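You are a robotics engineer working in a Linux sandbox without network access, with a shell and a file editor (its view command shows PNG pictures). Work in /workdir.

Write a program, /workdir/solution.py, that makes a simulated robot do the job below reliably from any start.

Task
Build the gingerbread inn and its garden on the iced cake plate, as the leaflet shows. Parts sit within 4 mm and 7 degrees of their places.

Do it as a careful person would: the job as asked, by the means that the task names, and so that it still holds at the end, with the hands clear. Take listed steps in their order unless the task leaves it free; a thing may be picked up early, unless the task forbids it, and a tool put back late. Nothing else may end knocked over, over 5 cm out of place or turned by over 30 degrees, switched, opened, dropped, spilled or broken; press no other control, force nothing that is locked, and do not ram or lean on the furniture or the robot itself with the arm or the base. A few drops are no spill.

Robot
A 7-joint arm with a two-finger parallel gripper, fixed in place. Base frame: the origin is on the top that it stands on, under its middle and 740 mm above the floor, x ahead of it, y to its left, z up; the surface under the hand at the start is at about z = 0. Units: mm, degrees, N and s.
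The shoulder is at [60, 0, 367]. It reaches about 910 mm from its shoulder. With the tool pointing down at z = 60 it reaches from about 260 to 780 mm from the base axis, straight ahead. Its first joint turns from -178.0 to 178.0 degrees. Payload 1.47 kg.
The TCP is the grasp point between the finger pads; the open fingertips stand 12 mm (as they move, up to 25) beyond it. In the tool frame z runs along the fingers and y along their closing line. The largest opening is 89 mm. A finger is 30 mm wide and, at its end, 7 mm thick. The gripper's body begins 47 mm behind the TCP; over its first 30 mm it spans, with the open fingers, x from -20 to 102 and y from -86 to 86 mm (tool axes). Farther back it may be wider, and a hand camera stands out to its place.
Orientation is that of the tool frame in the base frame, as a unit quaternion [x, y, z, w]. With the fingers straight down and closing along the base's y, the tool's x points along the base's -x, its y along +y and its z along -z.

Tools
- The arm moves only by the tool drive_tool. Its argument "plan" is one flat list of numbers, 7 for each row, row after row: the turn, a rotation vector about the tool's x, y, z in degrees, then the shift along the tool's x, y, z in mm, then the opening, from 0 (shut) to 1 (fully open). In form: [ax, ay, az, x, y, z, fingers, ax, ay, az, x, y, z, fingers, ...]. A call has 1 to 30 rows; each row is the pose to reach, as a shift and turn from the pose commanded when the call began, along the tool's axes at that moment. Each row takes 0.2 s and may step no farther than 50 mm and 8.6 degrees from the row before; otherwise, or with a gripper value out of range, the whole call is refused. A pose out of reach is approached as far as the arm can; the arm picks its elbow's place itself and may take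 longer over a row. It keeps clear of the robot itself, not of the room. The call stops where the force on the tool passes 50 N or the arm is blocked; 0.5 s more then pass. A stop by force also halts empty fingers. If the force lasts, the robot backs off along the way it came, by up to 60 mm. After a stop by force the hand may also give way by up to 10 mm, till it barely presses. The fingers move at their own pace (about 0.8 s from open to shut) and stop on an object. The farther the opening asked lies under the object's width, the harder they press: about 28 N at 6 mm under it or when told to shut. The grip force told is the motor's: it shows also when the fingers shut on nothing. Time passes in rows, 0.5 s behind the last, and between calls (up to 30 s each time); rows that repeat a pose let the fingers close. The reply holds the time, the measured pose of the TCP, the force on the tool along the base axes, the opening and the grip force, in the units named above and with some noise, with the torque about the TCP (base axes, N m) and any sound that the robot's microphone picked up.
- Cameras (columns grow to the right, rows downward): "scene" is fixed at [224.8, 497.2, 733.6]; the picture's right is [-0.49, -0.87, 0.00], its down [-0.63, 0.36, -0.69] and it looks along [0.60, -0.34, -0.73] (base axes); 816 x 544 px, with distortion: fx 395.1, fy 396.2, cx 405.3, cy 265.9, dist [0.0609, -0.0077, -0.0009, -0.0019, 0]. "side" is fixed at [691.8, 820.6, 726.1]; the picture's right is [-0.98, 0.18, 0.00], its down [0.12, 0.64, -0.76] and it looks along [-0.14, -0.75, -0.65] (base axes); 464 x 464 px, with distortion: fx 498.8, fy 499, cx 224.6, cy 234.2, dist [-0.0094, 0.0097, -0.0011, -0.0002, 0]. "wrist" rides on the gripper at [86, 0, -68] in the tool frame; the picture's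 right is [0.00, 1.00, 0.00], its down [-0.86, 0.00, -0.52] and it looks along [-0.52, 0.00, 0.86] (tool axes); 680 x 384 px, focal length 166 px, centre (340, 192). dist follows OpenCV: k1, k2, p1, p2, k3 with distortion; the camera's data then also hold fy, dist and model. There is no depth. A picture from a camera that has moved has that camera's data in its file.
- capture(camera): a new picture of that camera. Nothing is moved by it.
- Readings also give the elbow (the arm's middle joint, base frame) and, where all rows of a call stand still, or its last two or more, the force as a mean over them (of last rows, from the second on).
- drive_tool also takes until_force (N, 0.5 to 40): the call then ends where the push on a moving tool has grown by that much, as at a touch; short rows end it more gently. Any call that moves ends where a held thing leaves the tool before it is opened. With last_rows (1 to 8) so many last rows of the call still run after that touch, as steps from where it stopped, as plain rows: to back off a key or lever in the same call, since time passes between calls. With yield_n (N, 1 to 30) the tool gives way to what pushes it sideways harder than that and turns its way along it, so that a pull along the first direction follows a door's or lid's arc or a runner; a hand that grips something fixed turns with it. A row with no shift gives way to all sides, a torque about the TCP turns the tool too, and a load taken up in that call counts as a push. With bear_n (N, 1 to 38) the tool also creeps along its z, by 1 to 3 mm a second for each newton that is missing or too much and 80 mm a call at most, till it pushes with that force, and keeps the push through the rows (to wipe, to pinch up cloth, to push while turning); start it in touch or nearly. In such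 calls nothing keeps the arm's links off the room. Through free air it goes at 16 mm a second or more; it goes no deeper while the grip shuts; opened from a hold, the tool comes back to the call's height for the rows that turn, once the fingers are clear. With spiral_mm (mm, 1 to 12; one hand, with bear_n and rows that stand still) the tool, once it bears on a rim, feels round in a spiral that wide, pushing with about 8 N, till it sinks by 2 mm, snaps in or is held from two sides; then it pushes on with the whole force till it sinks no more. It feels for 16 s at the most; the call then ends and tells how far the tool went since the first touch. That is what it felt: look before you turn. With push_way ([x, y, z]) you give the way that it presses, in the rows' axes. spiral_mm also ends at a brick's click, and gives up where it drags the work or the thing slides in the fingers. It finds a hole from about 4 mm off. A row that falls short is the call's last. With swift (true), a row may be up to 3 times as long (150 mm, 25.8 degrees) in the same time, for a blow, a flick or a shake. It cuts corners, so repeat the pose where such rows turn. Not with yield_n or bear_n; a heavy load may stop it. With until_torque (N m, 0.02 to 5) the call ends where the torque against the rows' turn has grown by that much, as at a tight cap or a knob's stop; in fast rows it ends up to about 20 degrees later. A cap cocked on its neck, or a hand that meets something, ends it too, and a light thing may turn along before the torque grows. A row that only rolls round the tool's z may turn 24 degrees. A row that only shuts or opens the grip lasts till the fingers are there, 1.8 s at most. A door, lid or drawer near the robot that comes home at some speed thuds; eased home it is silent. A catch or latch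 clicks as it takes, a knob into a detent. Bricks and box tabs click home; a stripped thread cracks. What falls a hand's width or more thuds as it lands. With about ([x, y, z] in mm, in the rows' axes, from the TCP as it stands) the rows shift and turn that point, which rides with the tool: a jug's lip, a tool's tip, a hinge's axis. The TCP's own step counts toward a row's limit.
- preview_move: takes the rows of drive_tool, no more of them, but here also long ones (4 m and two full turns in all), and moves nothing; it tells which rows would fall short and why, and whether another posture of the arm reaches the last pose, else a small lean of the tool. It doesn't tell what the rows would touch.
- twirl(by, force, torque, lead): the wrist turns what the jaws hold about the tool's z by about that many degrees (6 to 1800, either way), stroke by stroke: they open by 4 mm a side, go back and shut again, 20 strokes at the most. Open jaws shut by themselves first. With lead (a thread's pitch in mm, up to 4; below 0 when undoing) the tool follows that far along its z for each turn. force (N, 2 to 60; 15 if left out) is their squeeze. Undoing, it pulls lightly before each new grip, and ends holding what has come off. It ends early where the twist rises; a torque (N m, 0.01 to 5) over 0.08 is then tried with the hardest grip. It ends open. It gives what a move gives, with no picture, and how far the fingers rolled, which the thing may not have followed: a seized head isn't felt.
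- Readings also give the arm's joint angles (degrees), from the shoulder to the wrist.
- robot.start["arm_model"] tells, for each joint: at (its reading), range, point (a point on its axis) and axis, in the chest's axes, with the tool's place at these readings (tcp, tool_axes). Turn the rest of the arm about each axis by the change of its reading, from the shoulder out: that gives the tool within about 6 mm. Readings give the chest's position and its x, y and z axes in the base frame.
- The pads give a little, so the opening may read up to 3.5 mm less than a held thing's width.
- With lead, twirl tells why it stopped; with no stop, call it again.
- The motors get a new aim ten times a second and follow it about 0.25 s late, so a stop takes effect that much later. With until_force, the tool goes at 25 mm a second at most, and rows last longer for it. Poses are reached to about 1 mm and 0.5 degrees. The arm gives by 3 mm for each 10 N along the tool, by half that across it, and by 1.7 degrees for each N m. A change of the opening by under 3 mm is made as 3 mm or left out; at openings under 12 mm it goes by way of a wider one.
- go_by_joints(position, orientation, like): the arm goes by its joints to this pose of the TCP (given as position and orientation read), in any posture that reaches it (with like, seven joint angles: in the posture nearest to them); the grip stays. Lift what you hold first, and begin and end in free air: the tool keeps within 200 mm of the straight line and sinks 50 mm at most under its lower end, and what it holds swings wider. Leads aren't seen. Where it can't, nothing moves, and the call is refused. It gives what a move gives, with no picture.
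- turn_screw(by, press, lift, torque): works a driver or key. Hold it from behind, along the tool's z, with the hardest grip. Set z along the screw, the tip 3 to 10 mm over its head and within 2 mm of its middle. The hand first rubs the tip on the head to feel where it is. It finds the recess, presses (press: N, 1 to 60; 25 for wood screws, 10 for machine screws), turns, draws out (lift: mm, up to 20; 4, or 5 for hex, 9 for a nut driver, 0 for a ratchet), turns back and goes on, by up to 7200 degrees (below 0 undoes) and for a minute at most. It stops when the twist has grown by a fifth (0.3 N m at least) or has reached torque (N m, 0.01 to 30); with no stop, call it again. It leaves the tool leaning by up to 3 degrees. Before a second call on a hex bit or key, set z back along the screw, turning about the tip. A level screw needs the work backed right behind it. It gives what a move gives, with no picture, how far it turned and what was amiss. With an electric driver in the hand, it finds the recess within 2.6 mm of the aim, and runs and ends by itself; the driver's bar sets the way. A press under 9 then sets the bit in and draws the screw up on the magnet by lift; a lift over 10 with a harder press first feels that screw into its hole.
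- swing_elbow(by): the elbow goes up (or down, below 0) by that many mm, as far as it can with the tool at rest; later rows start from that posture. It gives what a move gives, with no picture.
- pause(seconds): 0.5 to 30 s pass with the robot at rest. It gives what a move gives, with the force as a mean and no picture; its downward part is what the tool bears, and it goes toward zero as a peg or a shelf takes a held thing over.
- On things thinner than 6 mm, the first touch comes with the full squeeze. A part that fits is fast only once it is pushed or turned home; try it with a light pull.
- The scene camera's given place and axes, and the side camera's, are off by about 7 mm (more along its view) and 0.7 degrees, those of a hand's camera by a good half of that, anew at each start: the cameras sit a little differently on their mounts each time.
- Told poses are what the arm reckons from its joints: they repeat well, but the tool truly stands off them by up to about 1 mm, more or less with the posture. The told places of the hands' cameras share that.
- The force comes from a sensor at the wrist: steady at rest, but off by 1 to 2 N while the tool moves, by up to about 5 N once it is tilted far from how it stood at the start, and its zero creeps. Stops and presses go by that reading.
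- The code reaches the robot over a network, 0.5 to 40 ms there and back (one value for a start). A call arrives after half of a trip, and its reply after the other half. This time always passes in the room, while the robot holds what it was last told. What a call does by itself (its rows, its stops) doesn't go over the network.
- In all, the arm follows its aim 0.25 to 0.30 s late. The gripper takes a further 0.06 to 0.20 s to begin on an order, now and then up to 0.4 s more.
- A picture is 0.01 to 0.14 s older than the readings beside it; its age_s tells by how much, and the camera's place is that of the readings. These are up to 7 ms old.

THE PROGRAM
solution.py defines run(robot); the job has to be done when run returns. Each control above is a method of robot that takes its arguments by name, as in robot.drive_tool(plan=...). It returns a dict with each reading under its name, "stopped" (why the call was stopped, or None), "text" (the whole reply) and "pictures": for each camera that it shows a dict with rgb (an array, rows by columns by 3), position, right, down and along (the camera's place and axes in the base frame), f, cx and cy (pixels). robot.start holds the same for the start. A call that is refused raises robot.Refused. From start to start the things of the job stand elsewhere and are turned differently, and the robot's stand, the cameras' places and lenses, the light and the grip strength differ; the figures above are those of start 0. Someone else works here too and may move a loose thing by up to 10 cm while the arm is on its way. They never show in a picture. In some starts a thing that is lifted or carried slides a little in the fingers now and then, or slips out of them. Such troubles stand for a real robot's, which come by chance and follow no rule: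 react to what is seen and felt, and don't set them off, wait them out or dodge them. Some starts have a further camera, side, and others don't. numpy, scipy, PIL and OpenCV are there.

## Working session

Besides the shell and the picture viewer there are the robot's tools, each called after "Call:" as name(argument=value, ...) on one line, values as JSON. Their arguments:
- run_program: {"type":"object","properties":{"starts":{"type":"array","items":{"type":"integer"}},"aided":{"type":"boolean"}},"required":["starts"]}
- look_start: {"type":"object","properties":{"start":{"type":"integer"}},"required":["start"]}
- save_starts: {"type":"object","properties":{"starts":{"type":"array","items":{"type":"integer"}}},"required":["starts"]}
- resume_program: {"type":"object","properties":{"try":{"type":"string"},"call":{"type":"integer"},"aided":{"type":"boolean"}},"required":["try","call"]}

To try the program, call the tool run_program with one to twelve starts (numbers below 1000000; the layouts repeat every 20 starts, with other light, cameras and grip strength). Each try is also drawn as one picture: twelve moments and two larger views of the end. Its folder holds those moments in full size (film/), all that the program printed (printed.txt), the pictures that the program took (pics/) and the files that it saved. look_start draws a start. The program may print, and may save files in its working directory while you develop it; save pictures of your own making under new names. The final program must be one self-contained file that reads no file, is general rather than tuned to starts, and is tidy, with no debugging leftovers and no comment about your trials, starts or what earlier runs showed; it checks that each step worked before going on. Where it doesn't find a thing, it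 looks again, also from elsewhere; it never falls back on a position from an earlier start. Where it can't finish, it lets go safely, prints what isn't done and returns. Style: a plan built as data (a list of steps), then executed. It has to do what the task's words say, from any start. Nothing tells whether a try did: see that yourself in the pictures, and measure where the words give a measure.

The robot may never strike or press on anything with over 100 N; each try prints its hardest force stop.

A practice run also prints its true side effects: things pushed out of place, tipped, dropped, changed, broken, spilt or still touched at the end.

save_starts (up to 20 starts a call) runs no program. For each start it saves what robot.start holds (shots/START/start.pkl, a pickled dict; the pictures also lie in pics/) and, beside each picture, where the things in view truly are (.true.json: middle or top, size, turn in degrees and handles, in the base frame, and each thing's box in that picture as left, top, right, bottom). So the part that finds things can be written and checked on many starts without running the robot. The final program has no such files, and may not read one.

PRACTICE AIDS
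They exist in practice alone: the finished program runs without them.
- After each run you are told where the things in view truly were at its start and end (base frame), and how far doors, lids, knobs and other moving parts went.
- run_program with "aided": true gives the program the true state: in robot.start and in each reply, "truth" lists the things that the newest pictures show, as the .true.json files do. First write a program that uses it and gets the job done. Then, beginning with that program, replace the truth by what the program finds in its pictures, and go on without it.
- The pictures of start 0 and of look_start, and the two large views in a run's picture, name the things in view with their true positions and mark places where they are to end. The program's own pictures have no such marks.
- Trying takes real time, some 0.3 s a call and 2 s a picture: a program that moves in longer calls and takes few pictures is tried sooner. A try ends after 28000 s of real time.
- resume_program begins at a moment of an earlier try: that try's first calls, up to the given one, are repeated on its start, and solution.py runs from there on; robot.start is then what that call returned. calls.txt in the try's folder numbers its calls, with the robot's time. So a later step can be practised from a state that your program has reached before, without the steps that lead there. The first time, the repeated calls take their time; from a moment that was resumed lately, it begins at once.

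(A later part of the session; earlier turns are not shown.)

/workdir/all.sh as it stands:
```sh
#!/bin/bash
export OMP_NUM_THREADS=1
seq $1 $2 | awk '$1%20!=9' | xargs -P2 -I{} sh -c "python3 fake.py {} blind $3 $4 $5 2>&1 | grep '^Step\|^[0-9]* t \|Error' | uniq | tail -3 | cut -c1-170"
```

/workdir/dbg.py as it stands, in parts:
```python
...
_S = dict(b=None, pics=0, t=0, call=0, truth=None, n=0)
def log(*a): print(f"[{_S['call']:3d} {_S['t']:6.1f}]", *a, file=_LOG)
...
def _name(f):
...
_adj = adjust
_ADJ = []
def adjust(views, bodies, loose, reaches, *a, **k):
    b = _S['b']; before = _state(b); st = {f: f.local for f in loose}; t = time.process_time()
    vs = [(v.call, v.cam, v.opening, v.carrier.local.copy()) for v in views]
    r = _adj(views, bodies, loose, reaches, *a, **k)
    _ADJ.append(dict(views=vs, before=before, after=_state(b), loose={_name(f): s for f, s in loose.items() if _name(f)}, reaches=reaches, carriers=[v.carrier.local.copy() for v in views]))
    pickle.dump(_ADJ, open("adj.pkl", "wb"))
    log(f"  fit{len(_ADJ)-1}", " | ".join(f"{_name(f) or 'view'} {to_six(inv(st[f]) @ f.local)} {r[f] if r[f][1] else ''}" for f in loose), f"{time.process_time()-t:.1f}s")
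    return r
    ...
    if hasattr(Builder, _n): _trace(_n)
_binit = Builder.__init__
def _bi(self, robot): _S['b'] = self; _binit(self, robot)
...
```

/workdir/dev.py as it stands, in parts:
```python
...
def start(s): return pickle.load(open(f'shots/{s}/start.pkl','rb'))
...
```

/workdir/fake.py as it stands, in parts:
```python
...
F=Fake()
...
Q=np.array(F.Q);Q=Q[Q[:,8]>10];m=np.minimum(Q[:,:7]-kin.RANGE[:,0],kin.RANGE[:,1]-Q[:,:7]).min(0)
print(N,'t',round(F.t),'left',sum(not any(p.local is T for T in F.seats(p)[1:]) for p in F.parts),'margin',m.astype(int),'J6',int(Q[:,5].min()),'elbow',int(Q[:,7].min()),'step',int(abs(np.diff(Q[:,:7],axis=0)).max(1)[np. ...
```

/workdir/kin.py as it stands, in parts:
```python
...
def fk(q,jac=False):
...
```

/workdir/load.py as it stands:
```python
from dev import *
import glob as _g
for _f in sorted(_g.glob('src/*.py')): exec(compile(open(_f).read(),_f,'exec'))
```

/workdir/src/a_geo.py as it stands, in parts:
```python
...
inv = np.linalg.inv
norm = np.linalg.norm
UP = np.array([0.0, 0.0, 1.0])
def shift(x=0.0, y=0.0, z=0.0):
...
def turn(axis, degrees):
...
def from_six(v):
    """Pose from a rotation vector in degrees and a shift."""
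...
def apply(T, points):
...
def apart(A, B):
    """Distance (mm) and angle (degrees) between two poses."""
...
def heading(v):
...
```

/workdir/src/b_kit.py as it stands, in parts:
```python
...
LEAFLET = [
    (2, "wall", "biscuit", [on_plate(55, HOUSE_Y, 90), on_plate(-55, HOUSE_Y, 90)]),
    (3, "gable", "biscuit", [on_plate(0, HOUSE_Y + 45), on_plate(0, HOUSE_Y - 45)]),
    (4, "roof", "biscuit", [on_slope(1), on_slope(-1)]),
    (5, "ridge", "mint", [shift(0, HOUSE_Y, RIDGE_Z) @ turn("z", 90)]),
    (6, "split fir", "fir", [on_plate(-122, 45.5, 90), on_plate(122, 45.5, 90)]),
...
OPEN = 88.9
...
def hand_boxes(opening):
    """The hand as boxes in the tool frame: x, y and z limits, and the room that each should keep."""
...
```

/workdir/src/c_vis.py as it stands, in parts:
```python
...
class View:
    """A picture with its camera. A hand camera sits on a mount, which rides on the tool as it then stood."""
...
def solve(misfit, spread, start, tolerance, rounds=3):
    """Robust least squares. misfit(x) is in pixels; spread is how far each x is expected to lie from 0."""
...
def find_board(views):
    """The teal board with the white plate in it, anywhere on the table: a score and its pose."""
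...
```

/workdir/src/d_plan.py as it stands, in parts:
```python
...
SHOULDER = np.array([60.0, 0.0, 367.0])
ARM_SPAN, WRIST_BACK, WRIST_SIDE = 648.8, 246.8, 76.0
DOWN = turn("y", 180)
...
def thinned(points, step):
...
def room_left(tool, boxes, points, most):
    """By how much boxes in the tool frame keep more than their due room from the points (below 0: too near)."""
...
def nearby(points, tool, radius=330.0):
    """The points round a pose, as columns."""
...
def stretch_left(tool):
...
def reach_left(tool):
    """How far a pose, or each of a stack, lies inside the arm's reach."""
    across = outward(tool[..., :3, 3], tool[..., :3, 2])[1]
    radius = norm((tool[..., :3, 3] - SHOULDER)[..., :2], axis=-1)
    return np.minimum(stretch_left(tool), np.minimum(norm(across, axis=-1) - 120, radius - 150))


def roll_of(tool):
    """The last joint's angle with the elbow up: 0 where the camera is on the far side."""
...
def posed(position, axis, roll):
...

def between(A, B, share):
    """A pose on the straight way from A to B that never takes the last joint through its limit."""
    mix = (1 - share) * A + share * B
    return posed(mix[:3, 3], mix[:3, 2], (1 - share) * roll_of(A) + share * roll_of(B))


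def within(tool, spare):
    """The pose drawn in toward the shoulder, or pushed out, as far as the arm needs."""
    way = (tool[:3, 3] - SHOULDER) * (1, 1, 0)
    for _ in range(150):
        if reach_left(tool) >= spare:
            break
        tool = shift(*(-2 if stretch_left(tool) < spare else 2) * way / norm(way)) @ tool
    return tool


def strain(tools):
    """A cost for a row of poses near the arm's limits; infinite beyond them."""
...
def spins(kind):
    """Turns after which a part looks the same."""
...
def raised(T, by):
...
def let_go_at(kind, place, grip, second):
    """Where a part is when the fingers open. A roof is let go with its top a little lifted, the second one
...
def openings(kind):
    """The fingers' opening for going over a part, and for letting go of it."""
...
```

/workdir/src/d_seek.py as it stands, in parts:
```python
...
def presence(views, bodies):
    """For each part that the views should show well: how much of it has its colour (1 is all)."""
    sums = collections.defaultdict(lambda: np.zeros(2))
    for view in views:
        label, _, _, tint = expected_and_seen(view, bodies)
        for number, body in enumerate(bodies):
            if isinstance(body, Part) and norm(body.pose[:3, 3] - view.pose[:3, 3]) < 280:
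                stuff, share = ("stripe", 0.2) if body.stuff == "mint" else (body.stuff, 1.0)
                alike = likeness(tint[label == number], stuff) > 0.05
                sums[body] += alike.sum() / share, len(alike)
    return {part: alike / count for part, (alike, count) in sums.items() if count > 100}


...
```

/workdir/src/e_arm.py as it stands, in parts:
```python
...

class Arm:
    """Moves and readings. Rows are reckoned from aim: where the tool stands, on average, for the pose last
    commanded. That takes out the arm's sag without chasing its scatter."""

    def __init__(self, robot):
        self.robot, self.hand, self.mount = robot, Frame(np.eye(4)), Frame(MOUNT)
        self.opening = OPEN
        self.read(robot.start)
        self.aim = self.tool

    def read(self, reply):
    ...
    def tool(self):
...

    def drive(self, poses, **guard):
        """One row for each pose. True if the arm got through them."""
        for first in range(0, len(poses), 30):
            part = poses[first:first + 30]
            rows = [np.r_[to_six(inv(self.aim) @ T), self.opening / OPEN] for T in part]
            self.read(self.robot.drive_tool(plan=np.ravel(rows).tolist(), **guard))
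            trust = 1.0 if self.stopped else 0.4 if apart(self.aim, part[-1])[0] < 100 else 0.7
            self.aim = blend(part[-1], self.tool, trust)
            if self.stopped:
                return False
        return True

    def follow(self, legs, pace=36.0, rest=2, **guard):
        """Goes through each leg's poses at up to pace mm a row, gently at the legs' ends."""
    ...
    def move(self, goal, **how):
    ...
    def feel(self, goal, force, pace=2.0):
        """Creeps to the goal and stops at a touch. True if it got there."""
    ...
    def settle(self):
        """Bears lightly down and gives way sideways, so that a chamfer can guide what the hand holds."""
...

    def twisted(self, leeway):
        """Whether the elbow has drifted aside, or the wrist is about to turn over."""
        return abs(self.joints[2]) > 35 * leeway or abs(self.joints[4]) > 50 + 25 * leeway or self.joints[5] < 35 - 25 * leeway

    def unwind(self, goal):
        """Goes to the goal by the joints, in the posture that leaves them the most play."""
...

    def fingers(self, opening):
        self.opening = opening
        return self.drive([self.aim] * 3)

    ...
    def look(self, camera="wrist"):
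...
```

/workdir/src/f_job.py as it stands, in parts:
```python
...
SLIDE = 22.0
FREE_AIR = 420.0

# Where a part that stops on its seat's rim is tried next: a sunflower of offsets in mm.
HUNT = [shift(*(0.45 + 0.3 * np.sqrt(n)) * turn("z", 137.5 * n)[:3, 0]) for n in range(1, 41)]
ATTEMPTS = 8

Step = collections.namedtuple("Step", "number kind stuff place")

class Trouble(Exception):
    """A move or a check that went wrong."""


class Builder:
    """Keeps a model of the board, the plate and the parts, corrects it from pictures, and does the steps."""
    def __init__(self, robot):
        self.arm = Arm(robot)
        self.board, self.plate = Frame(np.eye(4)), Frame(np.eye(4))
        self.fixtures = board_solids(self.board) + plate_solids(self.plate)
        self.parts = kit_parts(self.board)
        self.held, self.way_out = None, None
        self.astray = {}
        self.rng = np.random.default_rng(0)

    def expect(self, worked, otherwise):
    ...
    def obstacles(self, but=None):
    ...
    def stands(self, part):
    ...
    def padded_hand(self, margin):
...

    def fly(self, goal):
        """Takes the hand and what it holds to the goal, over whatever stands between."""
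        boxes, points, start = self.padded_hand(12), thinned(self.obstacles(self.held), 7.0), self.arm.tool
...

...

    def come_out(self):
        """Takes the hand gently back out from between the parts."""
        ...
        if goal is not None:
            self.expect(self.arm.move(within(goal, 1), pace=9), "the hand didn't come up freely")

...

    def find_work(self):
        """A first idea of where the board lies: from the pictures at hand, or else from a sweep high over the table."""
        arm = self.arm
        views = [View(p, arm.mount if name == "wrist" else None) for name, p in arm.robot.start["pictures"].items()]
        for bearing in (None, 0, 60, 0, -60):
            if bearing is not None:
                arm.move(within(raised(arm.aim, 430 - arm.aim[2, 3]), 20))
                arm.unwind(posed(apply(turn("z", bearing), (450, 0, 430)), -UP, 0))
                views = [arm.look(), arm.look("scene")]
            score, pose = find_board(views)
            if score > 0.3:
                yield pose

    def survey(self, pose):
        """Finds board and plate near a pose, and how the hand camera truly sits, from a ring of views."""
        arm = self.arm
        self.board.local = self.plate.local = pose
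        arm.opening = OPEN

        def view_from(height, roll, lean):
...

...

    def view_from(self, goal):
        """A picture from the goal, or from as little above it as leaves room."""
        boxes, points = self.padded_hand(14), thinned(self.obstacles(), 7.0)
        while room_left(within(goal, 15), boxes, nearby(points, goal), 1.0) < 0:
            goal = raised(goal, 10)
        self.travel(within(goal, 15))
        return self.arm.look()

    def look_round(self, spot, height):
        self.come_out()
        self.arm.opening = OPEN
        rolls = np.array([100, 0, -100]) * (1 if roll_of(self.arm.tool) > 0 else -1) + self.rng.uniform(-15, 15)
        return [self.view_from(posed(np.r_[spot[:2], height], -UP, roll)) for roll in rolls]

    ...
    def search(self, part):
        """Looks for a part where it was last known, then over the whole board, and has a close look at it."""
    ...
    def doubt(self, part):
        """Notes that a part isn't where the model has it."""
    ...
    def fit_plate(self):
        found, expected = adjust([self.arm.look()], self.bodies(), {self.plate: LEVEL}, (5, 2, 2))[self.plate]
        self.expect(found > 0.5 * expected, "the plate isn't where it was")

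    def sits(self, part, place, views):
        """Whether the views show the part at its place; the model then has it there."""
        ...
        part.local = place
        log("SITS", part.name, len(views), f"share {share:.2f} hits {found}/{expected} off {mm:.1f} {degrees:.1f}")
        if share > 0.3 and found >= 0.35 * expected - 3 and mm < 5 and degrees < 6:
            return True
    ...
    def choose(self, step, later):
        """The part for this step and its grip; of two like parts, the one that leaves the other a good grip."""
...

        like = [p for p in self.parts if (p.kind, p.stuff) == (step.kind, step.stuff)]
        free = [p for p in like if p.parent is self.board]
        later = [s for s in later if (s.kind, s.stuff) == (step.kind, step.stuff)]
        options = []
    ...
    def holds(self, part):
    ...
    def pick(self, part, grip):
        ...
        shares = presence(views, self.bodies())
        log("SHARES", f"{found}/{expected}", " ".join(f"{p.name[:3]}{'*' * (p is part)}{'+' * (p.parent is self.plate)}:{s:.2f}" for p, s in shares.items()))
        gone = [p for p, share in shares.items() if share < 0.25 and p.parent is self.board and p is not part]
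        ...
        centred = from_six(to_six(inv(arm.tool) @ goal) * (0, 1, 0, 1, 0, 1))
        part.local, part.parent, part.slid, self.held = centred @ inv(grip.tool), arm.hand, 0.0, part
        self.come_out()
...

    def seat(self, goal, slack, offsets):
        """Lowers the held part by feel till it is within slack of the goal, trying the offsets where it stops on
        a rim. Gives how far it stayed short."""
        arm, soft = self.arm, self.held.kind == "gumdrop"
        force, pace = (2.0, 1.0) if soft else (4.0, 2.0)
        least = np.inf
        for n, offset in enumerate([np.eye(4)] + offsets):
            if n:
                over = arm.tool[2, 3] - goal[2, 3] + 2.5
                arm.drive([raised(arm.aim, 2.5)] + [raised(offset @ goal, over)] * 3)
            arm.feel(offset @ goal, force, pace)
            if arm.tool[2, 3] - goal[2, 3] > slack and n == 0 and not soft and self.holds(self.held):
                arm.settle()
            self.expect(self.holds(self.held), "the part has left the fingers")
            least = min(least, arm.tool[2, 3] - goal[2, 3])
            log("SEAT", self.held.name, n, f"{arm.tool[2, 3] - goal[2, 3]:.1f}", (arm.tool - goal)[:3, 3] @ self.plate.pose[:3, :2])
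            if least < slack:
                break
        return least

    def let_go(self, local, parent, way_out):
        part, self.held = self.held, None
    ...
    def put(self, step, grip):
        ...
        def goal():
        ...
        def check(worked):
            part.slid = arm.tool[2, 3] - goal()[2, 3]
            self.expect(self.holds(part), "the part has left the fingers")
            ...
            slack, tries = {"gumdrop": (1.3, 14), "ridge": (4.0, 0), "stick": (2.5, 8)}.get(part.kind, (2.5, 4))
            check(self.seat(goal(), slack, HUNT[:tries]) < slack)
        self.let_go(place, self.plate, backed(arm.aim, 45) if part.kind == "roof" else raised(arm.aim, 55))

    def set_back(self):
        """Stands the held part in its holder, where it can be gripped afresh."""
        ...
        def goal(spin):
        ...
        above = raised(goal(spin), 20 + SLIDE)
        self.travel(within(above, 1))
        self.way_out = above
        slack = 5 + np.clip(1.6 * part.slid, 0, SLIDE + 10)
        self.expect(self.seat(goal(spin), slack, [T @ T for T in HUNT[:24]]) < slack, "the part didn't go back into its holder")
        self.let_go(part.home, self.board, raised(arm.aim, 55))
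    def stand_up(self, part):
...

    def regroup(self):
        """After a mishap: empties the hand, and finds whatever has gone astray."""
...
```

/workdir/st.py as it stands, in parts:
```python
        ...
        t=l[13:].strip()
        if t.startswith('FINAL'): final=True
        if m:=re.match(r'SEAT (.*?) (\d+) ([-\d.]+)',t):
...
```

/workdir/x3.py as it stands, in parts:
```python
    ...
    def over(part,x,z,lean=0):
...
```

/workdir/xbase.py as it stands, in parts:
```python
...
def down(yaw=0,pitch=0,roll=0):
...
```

```bash
cd /workdir && export OMP_NUM_THREADS=1 && python3 - <<'E'
s=open('src/f_job.py').read()
old=s[s.index('    def fly(self, goal):'):s.index('    def come_out(self):')]
new='''    def hop(self, start, goal, boxes, points):
        """The legs of the lowest free way from one pose to another: up, across and down."""
        for height in min(start[2, 3], goal[2, 3]) + np.arange(0, 400, 20):
            way = [within(T, 6) for T in straight(*(raised(T, max(0, height - T[2, 3])) for T in (start, goal)))]
            if all(room_left(T, boxes, nearby(points, T), 1.0) >= 0 for T in way):
                return [straight(start, way[0]), way, straight(way[-1], goal)]
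        raise Trouble("there is no free way")

    def waypoint(self, near):
        """Some pose in the free air over the work. An empty hand may lean there."""
        bearing, reach, height, roll, side, lean = self.rng.uniform((-30, 400, -40, -110, -90, -40), (30, 600, 20, 110, 90, 75))
        ahead = turn("z", heading(near - SHOULDER) + bearing)
        axis = ahead @ turn("z", side) @ turn("y", 0 if self.held else -max(lean, 0)) @ DOWN
        return within(posed(SHOULDER + apply(ahead, (reach, 0, height)), axis[:3, 2], roll), 30)

    def travel(self, goal):
        """Takes the hand and what it holds to the goal, over whatever stands between. The way decides how the
        joints end up, so it makes a detour where the direct way would twist the arm."""
        self.come_out()
        arm, routes = self.arm, []
        boxes, points = self.padded_hand(12), thinned(self.obstacles(self.held), 7.0)
        for count in [0] + [1] * 12 + [2] * 30:
            stops = [arm.tool] + [self.waypoint((arm.tool + goal)[:3, 3] / 2) for _ in range(count)] + [goal]
            legs = [leg for A, B in zip(stops, stops[1:]) for leg in self.hop(A, B, boxes, points)]
            routes.append((arm.linkage.twist(arm.joints, sum(legs, [])) + 1.5 * count, legs))
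            if min(cost for cost, _ in routes) < 3 + len(routes) ** 2 / 12:
                break
        self.expect(arm.follow(min(routes, key=lambda route: route[0])[1]), "the move was cut short")

'''
s=s.replace(old,new).replace("FREE_AIR = 420.0\n","")
s=s.replace('''                arm.move(within(raised(arm.aim, 430 - arm.aim[2, 3]), 20))
                arm.unwind(posed(apply(turn("z", bearing), (450, 0, 430)), -UP, 0))
''','''                high = within(raised(arm.aim, 430 - arm.aim[2, 3]), 20)
                arm.follow([[high], straight(high, posed(apply(turn("z", bearing), (500, 0, 430)), -UP, 0))])
''').replace("(None, 0, 60, 0, -60)","(None, 0, 50, 0, -50)")
open('src/f_job.py','w').write(s)

s=open('src/d_plan.py').read()
old=s[s.index('def between('):s.index('def within(')]
new='''def straight(A, B):
    """Poses from A to B, close together, on the straight way that never takes the last joint through its limit."""
    (mm, degrees), rolls = apart(A, B), (roll_of(A), roll_of(B))
    count = 2 + int(max(mm / 20, degrees / 7, np.ptp(rolls) / 7))
    return [posed(T[:3, 3], T[:3, 2], roll) for T, roll in zip(np.linspace(A, B, count), np.linspace(*rolls, count))]


'''
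open('src/d_plan.py','w').write(s.replace(old,new))

s=open('src/e_arm.py').read()
old=s[s.index('    def twisted'):s.index('    def fingers')]
s=s.replace(old,'')
s=s.replace('''class Arm:
''','''class Linkage:
    """Foresees the arm's postures: for each small step of the tool, the joints turn as little as they can."""

    def __init__(self, start):
        model, chest = start["arm_model"], shift(*start["chest position"])
        self.at, self.limits = np.array(model["at"]), np.transpose(model["range"])
        self.points, self.axes = apply(chest, model["point"]), np.array(model["axis"])
        self.tool = chest @ shift(*model["tcp"])
        self.tool[:3, :3] = np.transpose(model["tool_axes"])

    def toward(self, joints, goal):
        """The joints after one step toward the goal."""
        T, axes, points = np.eye(4), [], []
        for axis, point, angle in zip(self.axes, self.points, joints - self.at):
            axes.append(T[:3, :3] @ axis)
            points.append(apply(T, point))
            T = T @ from_six(np.r_[axis * angle, point]) @ shift(*-point)
        T = T @ self.tool
        J = np.c_[axes, np.cross(axes, T[:3, 3] - points) / 300].T
        miss = np.r_[cv2.Rodrigues(goal[:3, :3] @ T[:3, :3].T)[0].ravel(), (goal - T)[:3, 3] / 300]
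        step = np.degrees(J.T @ np.linalg.solve(J @ J.T + 1e-4 * np.eye(6), miss))
        return joints + step / max(1, abs(step).max() / 20)

    def twist(self, joints, poses):
        """A cost for going through the poses: for joints near their limits or racing, and for ending with the
        elbow aside or the wrist turned over."""
        path = [joints]
        for T in poses:
            path.append(self.toward(self.toward(path[-1], T), T))
        play = np.minimum(path - self.limits[0], self.limits[1] - path).min()
        race = abs(np.diff(path, axis=0)).max()
        return (max(0, 10 - play) ** 2 / 10 + max(0, race - 13) ** 2 / 20
                + (path[-1][2] / 20) ** 2 + max(0, abs(path[-1][4]) - 70) ** 2 / 100)


class Arm:
''').replace("self.opening = OPEN\n        self.read","self.linkage, self.opening = Linkage(robot.start), OPEN\n        self.read")
open('src/e_arm.py','w').write(s)
s=open('dbg.py').read()
s=s.replace("_binit = Builder.__init__","""_tw = Linkage.twist
def _twl(self, joints, poses):
    c = _tw(self, joints, poses); _S.setdefault('tw', []).append(c); return c
Linkage.twist = _twl
_tr = Builder.travel
def _trl(self, goal):
    _S['tw'] = []; t = time.process_time()
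    try: return _tr(self, goal)
    finally:
        if len(_S['tw']) > 1: log("DETOUR", len(_S['tw']), f"direct {_S['tw'][0]:.0f} best {min(_S['tw']):.0f} {time.process_time() - t:.1f}s")
Builder.travel = _trl
_binit = Builder.__init__""")
open('dbg.py','w').write(s)
s=open('fake.py').read()
s=s.replace("dict(F.cnt))","dict(F.cnt),[int(l.split('DETOUR')[1].split()[0]) for l in open('log.txt') if 'DETOUR' in l])")
open('fake.py','w').write(s)
E
grep -n "between" src/*.py; ./mk.sh; time ./all.sh 0 19
```

```text
src/a_geo.py:46:    """Distance (mm) and angle (degrees) between two poses."""
src/d_plan.py:167:    """The tool moved as steeply up as it can go without pushing a pad against what is between them."""
src/f_job.py:88:        """Takes the hand and what it holds to the goal, over whatever stands between. The way decides how the
src/f_job.py:102:        """Takes the hand gently back out from between the parts."""
1628 solution.py
1 t 579 left 0 margin [76 40 63  0 98 63 17] J6 -31 elbow 382 step 17 {} [2, 9, 12, 13, 11, 3, 3]
0 t 592 left 0 margin [115  36 125  15  62  83  17] J6 9 elbow 359 step 14 {} [6, 6, 10, 2]
2 t 581 left 0 margin [ 93  43 126   2  66  80  57] J6 3 elbow 392 step 15 {} [3, 11, 3, 6]
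3 t 582 left 0 margin [ 82  44 133   8  80  94  58] J6 18 elbow 407 step 15 {} [2, 3, 3]
4 t 574 left 0 margin [ 22  38  74   0 115  69  52] J6 -25 elbow 376 step 23 {} [6, 10, 15, 11, 4, 4]
5 t 605 left 0 margin [60 34 87 18 75 58 16] J6 -36 elbow 349 step 15 {} [3, 10, 7, 8, 5, 3, 4, 4]
6 t 609 left 0 margin [115  37 134   0  57  77  18] J6 5 elbow 371 step 20 {} [2, 7, 11, 14, 2, 3, 2, 6, 4, 3]
7 t 574 left 0 margin [130  40 127   2  69  80  57] J6 17 elbow 384 step 14 {} [3, 8, 3, 3, 4]
8 t 565 left 0 margin [ 76  39 133  23  98  96  58] J6 14 elbow 381 step 13 {} [4, 2]
10 t 602 left 0 margin [53 40 75  5 98 57 17] J6 -37 elbow 381 step 14 {} [2, 10, 9, 8, 3, 4]
11 t 579 left 0 margin [104  38 131   7  73  83  18] J6 18 elbow 376 step 15 {} [2, 7, 5, 3]
12 t 592 left 0 margin [ 64  38  68   5 114  59  42] J6 -35 elbow 369 step 15 {} [10, 9, 9, 5, 2, 6, 4, 5]
13 t 578 left 0 margin [ 79  43 141  18  91  89  17] J6 18 elbow 393 step 14 {} [2, 3, 3, 2]
14 t 595 left 0 margin [ 58  41 120  12  84  84  57] J6 19 elbow 388 step 13 {} [3, 2, 3]
15 t 579 left 0 margin [ 65  42 128  19  90  87  17] J6 16 elbow 391 step 20 {} [2, 2]
17 t 585 left 0 margin [ 81  38 131   4  65  82  53] J6 9 elbow 373 step 19 {} [6, 5, 11, 3]
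16 t 601 left 0 margin [ 60  34  88  19 118  55  50] J6 -39 elbow 354 step 15 {} [6, 6, 8, 2, 10, 7, 8, 6, 3, 3, 5]
18 t 574 left 1 margin [ 71  39 114  13  80  76  45] J6 6 elbow 376 step 15 {} [2, 7, 2, 7, 6, 3, 3]
19 t 600 left 0 margin [60 35 75 19 98 57 17] J6 -37 elbow 351 step 13 {} [2, 3, 13, 4, 3]
real	3m46.803s
user	7m16.335s
sys	0m3.774s
```

```bash
cd /workdir && export OMP_NUM_THREADS=1 && python3 - <<'E'
from load import *
from kin import *
import re
for j4 in (150,160,165,170,175,181):
    T,J,p=fk([0,0,0,j4,0,30,0],True);print(j4,norm(p[5]-SHOULDER).round(),(ARM_SPAN-stretch_left(T)).round(),reach_left(T).round())
for s in (1,4,6,2):
    L=open(f'/tmp/fk{s}/log.txt').read().split('\n')
    for l in L:
        if l[13:16] in('put','pic'): last=l
        if m:=re.search(r'J \[([^\]]*)\]',l):
            q=np.array([int(x) for x in m.group(1).split()],float)
            if q[3]>172: T=fk(q);print(s,last[13:75],q.astype(int),T[:3,3].round(),T[:3,2],reach_left(T).round())
E
grep -n "SITS" /tmp/fk18/log.txt | head -30 | awk '{print $3,$4,$5}' | tr '\n' ';'; grep "put\|SEAT" /tmp/fk18/log.txt | cut -c14-100 | head -44 | pr -2 -t -w 170
```

```text
150 293.0 293.0 217.0
160 242.0 242.0 124.0
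165 217.0 217.0 76.0
170 191.0 191.0 25.0
175 165.0 165.0 -26.0
181 134.0 134.0 -88.0
1 pick gable#4 c0 tool[  0.   -0.  180.    0.   -0.  115.1] [ 44 -36  -4 173  -3  43 -52] [238. 155. 190.] [-0.  0. -1.] 86.0
1 pick gable#4 c0 tool[  0.   -0.  180.    0.   -0.  115.1] [ 44 -31  -4 175  -4  37 -52] [234. 150. 166.] [-0.01 -0.02 -1.  ] 80.0
1 pick gable#4 c0 tool[  0.   -0.  180.    0.   -0.  115.1] [ 45 -19  -5 176  -4  23 -52] [236. 156. 129.] [-0.  0. -1.] 85.0
1 pick gable#4 c0 tool[  0.   -0.  180.    0.   -0.  115.1] [ 45 -19  -5 176  -4  23 -52] [236. 156. 129.] [-0.  0. -1.] 85.0
1 pick gable#4 c0 tool[  0.   -0.  180.    0.   -0.  115.1] [ 44 -31  -4 175  -4  37 -52] [234. 150. 166.] [-0.01 -0.02 -1.  ] 80.0
1 pick gable#5 c0 tool[  0.   -0.    0.   -0.    0.  115.1] [ 48 -51   3 180   3  51 -48] [186. 150. 190.] [-0.  0. -1.] 46.0
1 pick gable#5 c0 tool[  0.   -0.    0.   -0.    0.  115.1] [ 33 -49  28 181  28  48 -63] [186. 149. 170.] [ 0. -0. -1.] 45.0
1 pick gable#5 c0 tool[  0.   -0.    0.   -0.    0.  115.1] [ 22 -37  48 181  49  36 -75] [188. 149. 130.] [ 0.01  0.   -1.  ] 46.0
1 pick gable#5 c0 tool[  0.   -0.    0.   -0.    0.  115.1] [ 22 -37  48 181  49  36 -75] [188. 149. 130.] [ 0.01  0.   -1.  ] 46.0
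1 pick gable#5 c0 tool[  0.   -0.    0.   -0.    0.  115.1] [ 23 -53  42 180  42  54 -73] [182. 146. 166.] [-0.02 -0.01 -1.  ] 40.0
4 pick gable#4 c0 tool[  0.   -0.  180.    0.   -0.  112.1] [-70 -14   1 173   1  21 -62] [ 149. -235.  125.] [ 0.  0. -1.] 101.0
4 pick gable#4 c0 tool[  0.   -0.  180.    0.   -0.  112.1] [-70 -14   1 173   1  21 -62] [ 149. -235.  125.] [ 0.  0. -1.] 101.0
4 pick gable#5 c0 tool[  0.   -0.    0.   -0.    0.  112.1] [-67 -47   7 178   7  48 -60] [ 159. -186.  193.] [ 0.01 -0.01 -1.  ] 61.0
4 pick gable#5 c0 tool[  0.   -0.    0.   -0.    0.  112.1] [-67 -42   7 180   7  42 -60] [ 155. -182.  170.] [ 0.  0. -1.] 56.0
4 pick gable#5 c0 tool[  0.   -0.    0.   -0.    0.  112.1] [-76 -27  25 181  26  26 -70] [ 158. -181.  126.] [ 0. -0. -1.] 56.0
4 pick gable#5 c0 tool[  0.   -0.    0.   -0.    0.  112.1] [-76 -27  25 181  26  26 -70] [ 158. -181.  126.] [ 0. -0. -1.] 56.0
4 pick gable#5 c0 tool[  0.   -0.    0.   -0.    0.  112.1] [-77 -43  23 179  23  44 -69] [ 158. -183.  170.] [ 0.  0. -1.] 57.0
6 pick gable#4 c0 tool[  0.   -0.  180.    0.   -0.  115.1] [-25 -15  -5 173  -3  22 -66] [ 280. -121.  128.] [ 0.  0. -1.] 101.0
6 pick gable#4 c0 tool[  0.   -0.  180.    0.   -0.  115.1] [-25 -15  -5 173  -3  22 -66] [ 280. -121.  128.] [ 0.  0. -1.] 101.0
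6 pick gable#5 c0 tool[  0.   -0.    0.   -0.    0.  112.1] [-24 -47   2 179   2  48 -64] [248. -78. 187.] [ 0.  0. -1.] 54.0
6 pick gable#5 c0 tool[  0.   -0.    0.   -0.    0.  112.1] [-24 -42   2 180   2  42 -64] [250. -79. 171.] [-0.  0. -1.] 56.0
6 pick gable#5 c0 tool[  0.   -0.    0.   -0.    0.  112.1] [-39 -28  29 181  29  27 -81] [249. -78. 127.] [-0.   -0.01 -1.  ] 54.0
6 pick gable#5 c0 tool[  0.   -0.    0.   -0.    0.  112.1] [-39 -28  29 181  29  27 -81] [249. -78. 127.] [-0.   -0.01 -1.  ] 54.0
6 pick gable#5 c0 tool[  0.   -0.    0.   -0.    0.  112.1] [-40 -45  26 179  26  45 -79] [253. -82. 174.] [ 0.02 -0.01 -1.  ] 59.0
2 pick gable#5 c0 tool[  0.   -0.    0.   -0.    0.  112.1] [  7 -41  15 175  14  46  97] [272.  71. 190.] [-0.  0. -1.] 73.0
2 pick gable#5 c0 tool[  0.   -0.    0.   -0.    0.  112.1] [  7 -41  15 175  14  46  97] [272.  71. 190.] [-0.  0. -1.] 73.0
2 pick gable#5 c0 tool[  0.   -0.    0.   -0.    0.  112.1] [  7 -37  16 177  15  40  97] [269.  68. 170.] [-0. -0. -1.] 70.0
2 pick gable#5 c0 tool[  0.   -0.    0.   -0.    0.  112.1] [  7 -22  18 178  16  23  97] [275.  72. 129.] [ 0.02 -0.   -1.  ] 77.0
2 pick gable#5 c0 tool[  0.   -0.    0.   -0.    0.  112.1] [  7 -22  18 178  16  23  97] [275.  72. 129.] [ 0.02 -0.   -1.  ] 77.0
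2 pick gable#5 c0 tool[  0.   -0.    0.   -0.    0.  112.1] [  7 -37  16 177  15  40  97] [269.  68. 170.] [-0. -0. -1.] 70.0
54.4] SITS wall;78.5] SITS wall;106.9] SITS gable;134.5] SITS gable;161.4] SITS roof;SITS roof 1;SITS ridge 1;SITS split fir;SITS split fir;SITS pointed fir;SITS pointed fir;SITS orange gumdrop;SITS purple gumdrop;SITS yellow gumdrop;SITS red gumdrop;SITS sign 1;SITS fence 1;SITS fence 1;SITS stick 1;SITS stick 1;SITS wall 3;SITS wall 3;SITS roof 3;SITS roof 3;SITS gable 3;SITS gable 3;SITS split fir;SITS split fir;SITS pointed fir;SITS pointed fir;put wall@[55.  35.5] c0 tool[  0.   -0.	 180.	 0.   -0.   50.6]		     SEAT pointed fir 0 -0.0 [0. 0.]
SEAT wall 0 0.0 [ 0. -0.]							     put gumdrop@[ 85.	-57.5] c2 tool[ 0.  -0.	  0.  -0.   0.	31.2]
put wall@[-55.	 35.5] c12 tool[  0.   -0.  180.    0.	 -0.   68.6]		     SEAT orange gumdrop 0 0.0 [0. 0.]
SEAT wall 0 0.0 [ 0. -0.]							     put gumdrop@[ 35.	-57.5] c8 tool[ 0.  -6.	  0.  -8.6  0.	31.1]
put gable@[ 0.	80.5] c0 tool[	0.   -0.  180.	  0.   -0.  112.1]		     SEAT purple gumdrop 0 -0.0 [-0. -0.]
SEAT gable 0 0.0 [-0.  0.]							     put gumdrop@[-35.	-57.5] c8 tool[	 0.  -12.    0.	  -8.1	 0.   30.7]
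put gable@[ 0.	-9.5] c0 tool[	0.   -0.  180.	  0.   -0.  115.1]		     SEAT yellow gumdrop 0 0.0 [-0.  0.]
SEAT gable 0 0.0 [-0.  0.]							     put gumdrop@[-85.	-57.5] c2 tool[ 0.  -0.	  0.  -0.   0.	31.2]
put roof@[77.8 35.5] c2 tool[  0.   -0.	 180.	 0.   -0.   92.6]		     SEAT red gumdrop 0 -0.0 [ 0. -0.]
put roof@[-77.8	 35.5] c4 tool[ 0.  -0.	  0.  -0.   0.	95.6]			     put sign@[128.  -39.5] c12 tool[-37.4  -0.	 176.1	-9.9  -0.   56. ]
put ridge@[ 0.	35.5] c34 tool[ 0.  42.	  0.  40.4  0.	14.2]			     SEAT sign 0 0.0 [0. 0.]
SEAT ridge 0 0.0 [-0.  0.]							     put fence@[-95.  -95.5] c11 tool[ 0.   6.	 0.   8.5  0.  41.5]
put split fir@[-122.	45.5] c0 tool[ 0.  -0.	 0.  -0.   0.  76.1]		     SEAT fence 0 0.0 [-0. -0.]
SEAT split fir 0 -0.0 [0. 0.]							     put fence@[ 95.  -95.5] c4 tool[ 0.  -0.	0.  -0.	  0.  38.6]
put split fir@[122.   45.5] c5 tool[-18.8  -0.	179.   -5.1  -0.   75.6]	     SEAT fence 0 -0.0 [-0. -0.]
SEAT split fir 0 -0.0 [0. 0.]							     put stick@[-28.  -95.5] c0 tool[ 0.  -0.	0.  -0.	  0.  56.7]
put pointed fir@[-122.	  45.5] c17 tool[ 0.  -0.   0.	21.   0.  77.9]		     SEAT stick 0 0.0 [-0. -0.]
SEAT pointed fir 0 -0.0 [0. 0.]							     put stick@[ 28.  -95.5] c2 tool[ 0.   6.	0.   2.6  0.  59.5]
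put pointed fir@[122.	45.5] c20 tool[ 0.  -0.	  0.  21.   0.	77.9]		     SEAT stick 0 -0.0 [0. 0.]
```

```bash
cd /workdir && export OMP_NUM_THREADS=1 && python3 - <<'E'
def sub(path,*pairs):
    s=open(path).read()
    for a,b in pairs:
        if isinstance(a,tuple):
            i=s.index(a[0]);j=s.index(a[1],i) if a[1] else len(s);s=s[:i]+b+s[j:]
        else:
            assert s.count(a)==1,(a,s.count(a));s=s.replace(a,b)
    open(path,'w').write(s)
import inspect
open('ed.py','w').write('''def sub(path,*pairs):
    s=open(path).read()
    for a,b in pairs:
        if isinstance(a,tuple):
            i=s.index(a[0]);j=s.index(a[1],i) if a[1] else len(s);s=s[:i]+b+s[j:]
        else:
            assert s.count(a)==1,(a,s.count(a));s=s.replace(a,b)
    open(path,'w').write(s)
''')
sub('src/d_plan.py',
 ("ARM_SPAN, WRIST_BACK, WRIST_SIDE = 648.8, 246.8, 76.0","ARM_SPAN, ARM_FOLDED, WRIST_BACK, WRIST_SIDE = 648.8, 122.0, 246.8, 76.0"),
 ("    return np.minimum(stretch_left(tool), np.minimum(norm(across, axis=-1) - 120, radius - 150))",
  "    stretch = stretch_left(tool)\n    return np.min([stretch, ARM_SPAN - ARM_FOLDED - stretch, norm(across, axis=-1) - 120, radius - 150], 0)"))
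sub('src/d_seek.py',('("stripe", 0.2)','("stripe", 0.08)'))
sub('src/f_job.py',
 ("        self.held, self.way_out = None, None\n        self.astray = {}\n",
  "        self.located = False\n        self.busy, self.held, self.slid, self.way_out = None, None, 0.0, None\n        self.astray, self.missed = {}, set()\n"),
 (("    def find_work(self):","    def survey"),'''    def find_work(self):
        """Finds board and plate: from the first pictures, or else from a sweep high over the table."""
        arm = self.arm
        views = [View(p, arm.mount if name == "wrist" else None) for name, p in arm.robot.start["pictures"].items()]
        for bearing in (None, 0, 50, 0, -50):
            if bearing is not None:
                self.come_out()
                high = within(raised(arm.aim, 430 - arm.aim[2, 3]), 20)
                arm.follow([[high], straight(high, posed(apply(turn("z", bearing), (500, 0, 430)), -UP, 0))])
                views = [arm.look(), arm.look("scene")]
            score, pose = find_board(views)
            self.located = score > 0.3 and self.survey(pose)
            if self.located:
                return
        raise Trouble("the board with the plate wasn't found")

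'''),
 ("        self.board.local = self.plate.local = pose\n        arm.opening = OPEN\n","        self.board.local = self.plate.local = pose\n"),
 ('''leaves room."""
''','''leaves room."""
        self.come_out()
        if not self.held:
            self.arm.opening = OPEN
'''),
 ("thinned(self.obstacles(), 7.0)","thinned(self.obstacles(self.held), 7.0)"),
 ("    def look_round(self, spot, height):\n        self.come_out()\n        self.arm.opening = OPEN\n","    def look_round(self, spot, height):\n"),
 ('''        self.expect(found > 0.5 * expected, "the plate isn't where it was")''','''        self.located = found > 0.5 * expected
        self.expect(self.located, "the plate isn't where it was")'''),
 (('        log("SITS"','        if share > 0.3'),''),
 (('        log("SHARES"','        gone = '),''),
 ("part.local, part.parent, part.slid, self.held = centred @ inv(grip.tool), arm.hand, 0.0, part","part.local, part.parent, self.held, self.slid = centred @ inv(grip.tool), arm.hand, part, 0.0"),
 (("    def seat(self","    def let_go"),'''    def seat(self, goal, slack, offsets):
        """Lowers the held part by feel. Where it stops on a rim, it tries the offsets round the spot where it has
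        come lowest. True once it is within slack of the goal."""
        arm, soft = self.arm, self.held.kind == "gumdrop"
        force, pace = (2.0, 1.0) if soft else (4.0, 2.0)
        least, lowest = np.inf, goal
        for n, offset in enumerate([np.eye(4)] + offsets):
            aim = offset @ lowest
            if n:
                arm.drive([raised(arm.aim, 2.5)] + [raised(aim, arm.over(goal) + 2.5)] * 3)
            arm.feel(aim, force, pace)
            if arm.over(goal) > slack and n == 0 and not soft and self.holds(self.held):
                arm.settle()
            self.expect(self.holds(self.held), "the part has left the fingers")
            if arm.over(goal) < slack:
                return True
            if arm.over(goal) < least - 0.5:
                least, lowest = arm.over(goal), aim
        return False

'''),
 ("            part.slid = arm.tool[2, 3] - goal()[2, 3]","            self.slid = arm.over(goal())"),
 ("check(self.seat(goal(), slack, HUNT[:tries]) < slack)","check(self.seat(goal(), slack, HUNT[:tries]))"),
 ("1.6 * part.slid","1.6 * self.slid"),
 ("[T @ T for T in HUNT[:24]]) < slack,","[T @ T for T in HUNT[:24]]),"),
 ('''            self.expect(self.arm.move(within(goal, 1), pace=9), "the hand didn't come up freely")''',
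  '''            free = self.arm.move(within(goal, 1), pace=9)
            self.expect(not self.held or self.holds(self.held), "the part has left the fingers")
            self.expect(free, "the hand didn't come up freely")'''),
 ('''        self.come_out()
        self.expect(self.holds(part), "the part has left the fingers")
''','''        self.come_out()
'''),
 (("    def regroup(self):",None),'''    def regroup(self, step):
        """Makes sure of the work and, after a mishap, empties the hand and finds whatever has gone astray."""
        if self.held and not self.holds(self.held):
            self.doubt(self.held)
            self.held, self.way_out = None, raised(self.arm.aim, 50)
        if not self.located:
            self.find_work()
        if self.held:
            self.set_back()
        for part in list(self.astray):
            if (takes(step, part) or part not in self.missed) and not self.search(part):
                self.missed.add(part)
                self.expect(not takes(step, part), f"the {part.name} is nowhere to be seen")

    def attempt(self, step, later):
        self.regroup(step)
        for part in self.parts:
            if takes(step, part) and part.parent is self.board and not self.stands(part):
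                middle = apply(self.plate.pose @ step.place, part.middle)
                if norm(apply(part.pose, part.middle) - middle) < 5 and self.sits(part, step.place, self.look_round(middle, 0)):
                    return
                self.busy = part
                self.stand_up(part)
        self.busy, grip = self.choose(step, later)
        self.pick(self.busy, grip)
        self.put(step, grip)
        self.expect(self.confirm(self.busy, [self.arm.look()]), "the part doesn't sit at its place")

    def confirm(self, part, views):
        """Whether a part sits where it was put, by the views or else by a closer look."""
        return self.sits(part, part.local, views) or self.sits(part, part.local, self.look_round(part.pose[:3, 3], 0))

    def do(self, step, later):
        """Does a step, starting it anew after each mishap. True if it is done."""
        hindrances = collections.Counter()
        while max(hindrances.values(), default=0) < REPEATS:
            self.busy = None
            try:
                self.attempt(step, later)
                return True
            except self.mishaps as mishap:
                hindrances[str(mishap)] += 1
                print(f"Step {step.number}, {step.kind}: {mishap}.")
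                if self.busy and not self.held and set(self.astray) <= self.missed:
                    self.doubt(self.busy)
        return False

    # -- the end

    def empty_hand(self):
        """Lowers what the hand still holds over its holder till it touches, and lets go there."""
        if self.held:
            goal = self.board.pose @ self.held.home @ self.easiest_spin() @ inv(self.held.local)
            self.travel(within(raised(goal, 20 + SLIDE), 1))
            self.arm.feel(goal, 3)
            self.let_go(self.held.home, self.board, raised(self.arm.aim, 55))

    def inspect(self):
        """Has a last look at all that stands on the plate, and leaves the hand high over it."""
        views = self.look_round(apply(self.plate.pose, (0, -70, 0)), 200)
        for part in self.parts:
            if part.parent is self.plate and not self.confirm(part, views):
                print(f"Not done: the {part.name} no longer seems to sit at its place.")
        self.view_from(posed(apply(self.plate.pose, (0, -60, 300)), -UP, 0))

    def finish(self):
        for chore in (self.empty_hand, self.inspect) if self.located else ():
            try:
                chore()
            except self.mishaps as mishap:
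                print(f"At the end: {mishap}.")


def run(robot):
    plan = [Step(number, kind, stuff, place) for number, kind, stuff, places in LEAFLET for place in places]
    builder = Builder(robot)
    for n, step in enumerate(plan):
        if not builder.do(step, plan[n + 1:]):
            print("Not done:", ", ".join(f"{s.kind} (step {s.number})" for s in plan[n:]))
            break
    builder.finish()
'''),
 ("ATTEMPTS = 8\n","\n# A step is given up when the same thing has gone wrong this often.\nREPEATS = 4\n"),
 ('''class Trouble(Exception):''','''def takes(step, part):
    return (step.kind, step.stuff) == (part.kind, part.stuff)


class Trouble(Exception):'''),
 ("        self.arm = Arm(robot)\n","        self.arm, self.mishaps = Arm(robot), (Trouble, robot.Refused)\n"),
 ("if (p.kind, p.stuff) == (step.kind, step.stuff)]","if takes(step, p)]"),
 ("if (s.kind, s.stuff) == (step.kind, step.stuff)]","if takes(s, like[0])]"),
 (("    def set_back(self):","        self.travel(within(above, 1))"),'''    def over_holder(self):
        """The easiest pose of the tool that stands the held part in its holder."""
        part, home = self.held, self.board.pose @ self.held.home
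        points, boxes = nearby(self.obstacles(part), home, 400), hand_boxes(openings(part.kind)[1])
        goals = [let_go_at(part.kind, home @ spin, inv(part.local), False) @ inv(part.local) for spin in spins(part.kind)]
        return min(goals, key=lambda goal: strain(goal[None]) - 100 * room_left(goal, boxes, points, 0.0))

    def set_back(self):
        """Stands the held part in its holder, where it can be gripped afresh."""
        arm, part, goal = self.arm, self.held, self.over_holder()
        above = raised(goal, 20 + SLIDE)
'''),
 ("self.seat(goal(spin), slack","self.seat(goal, slack"),
 ("            goal = self.board.pose @ self.held.home @ self.easiest_spin() @ inv(self.held.local)\n","            goal = self.over_holder()\n"),
)
sub('src/e_arm.py',("    def drive(self, poses","    def over(self, goal):\n        return self.tool[2, 3] - goal[2, 3]\n\n    def drive(self, poses"))
sub('dbg.py',("_binit = Builder.__init__",'''_pres = presence
def presence(views, bodies):
    r = _S['pres'] = _pres(views, bodies); return r
_sits = Builder.sits
def _sl(self, part, place, views):
    ok = _sits(self, part, place, views); L = _ADJ[-1]['after'][_name(part)][0] if _ADJ else place; f, e = _S.get('adj', {}).get(part, (0, 0))
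    mm, dg = apart(L @ shift(*part.middle), place @ shift(*part.middle))
    log("SITS", part.name, len(views), f"share {_S.get('pres', {}).get(part, 1):.2f} hits {f}/{e} off {mm:.1f} {dg:.1f}", "" if ok else "NO!"); return ok
Builder.sits = _sl
_feel = Arm.feel
def _fl(self, goal, *a, **k):
    import sys
    r = _feel(self, goal, *a, **k); fr = sys._getframe(1); b = _S['b']
    if fr.f_code.co_name == 'seat': g = fr.f_locals['goal']; log("SEAT", b.held.name, fr.f_locals['n'], f"{self.over(g):.1f}", (self.tool - g)[:3, 3] @ b.plate.pose[:3, :2])
    if fr.f_code.co_name == 'pick':
        v = fr.f_locals; log("SHARES", f"{v['found']}/{v['expected']}", " ".join(f"{p.name[:3]}{'*' * (p is v['part'])}{'+' * (p.parent is b.plate)}:{s:.2f}" for p, s in v['shares'].items()))
    return r
Arm.feel = _fl
_binit = Builder.__init__'''),("    r = _adj(views, bodies, loose, reaches, *a, **k)\n","    r = _S['adj'] = _adj(views, bodies, loose, reaches, *a, **k)\n"))
sub('st.py',("t.startswith('FINAL')","t.startswith('inspect')"))
E
./mk.sh; (python3 fake.py 19 slide:2 slip:6 move:12 2>&1 | tail -8 | cut -c1-200) ; ./all.sh 20 39
```

```text
1684 solution.py
EVENT slide wall
Step 2, wall: the part didn't go home.
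EVENT slip roof
Step 4, roof: the part has left the fingers.
EVENT move split fir
Step 8, gumdrop: a part isn't where it was.
19 t 748 left 0 margin [61 36 79 18 90 60 17] J6 -34 elbow 360 step 14 {} [2, 3, 14, 8, 4, 2, 5, 4, 5, 2]
21 t 575 left 0 margin [ 61  41 140   2  52  74  17] J6 6 elbow 385 step 17 {} [2, 4, 15, 3, 2]
20 t 593 left 0 margin [116  39 126  21  68  78  17] J6 14 elbow 374 step 14 {} [5, 5, 8, 5]
22 t 587 left 0 margin [ 80  36 112   2  66  79  17] J6 18 elbow 368 step 17 {} [2, 6, 11, 6, 2, 2, 2, 3, 3]
23 t 589 left 0 margin [ 78  43 134  13  86  96  59] J6 19 elbow 398 step 15 {} [3, 2, 2]
Step 2, wall: no grip reaches both the part and its place.
25 t 85 left 19 margin [140  45 147  41  98  74  17] J6 37 elbow 403 step 12 {} [2]
24 t 555 left 0 margin [ 90  41 117   5  48  75  59] J6 5 elbow 387 step 18 {} [16, 5]
26 t 578 left 0 margin [131  37 121   3  61  73  18] J6 14 elbow 372 step 16 {} [2, 4, 11, 5, 2]
27 t 579 left 0 margin [133  38 129   7  76  89  57] J6 18 elbow 380 step 14 {} [6, 2, 3, 2, 3]
28 t 577 left 0 margin [ 79  43 137  26  99 102  58] J6 16 elbow 398 step 13 {} [3]
30 t 593 left 0 margin [58 36 77 11 98 57 17] J6 -37 elbow 360 step 14 {} [2, 2, 12, 6, 4, 4, 4, 4]
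31 t 598 left 0 margin [103  41 133  11  81  93  18] J6 19 elbow 387 step 14 {} [2, 2, 2, 2]
32 t 592 left 0 margin [ 54  37  73  12 119  63  61] J6 -31 elbow 365 step 13 {} [13, 6, 9, 4, 2, 2]
33 t 572 left 0 margin [ 66  42 132  15  88  87  17] J6 19 elbow 391 step 15 {} [2, 3]
34 t 569 left 0 margin [ 68  38 145   7  69  84  55] J6 17 elbow 375 step 16 {} [8, 3]
35 t 572 left 0 margin [ 53  41 120  15  88  85  63] J6 19 elbow 387 step 12 {} [2, 3]
37 t 594 left 1 margin [ 80  36 130   9  72  84  45] J6 12 elbow 365 step 17 {} [6, 5, 8, 4, 3, 2, 5, 2]
36 t 597 left 0 margin [ 36  35  82  22 108  64  41] J6 -30 elbow 359 step 20 {} [6, 6, 8, 4, 5, 13, 8, 5, 4, 2, 3, 5, 5]
38 t 565 left 1 margin [ 73  31 132  11  78  80  46] J6 13 elbow 343 step 16 {} [7, 2, 6]
39 t 601 left 0 margin [63 32 83 21 98 57 17] J6 -37 elbow 339 step 13 {} [2, 3, 12, 5, 3]
```

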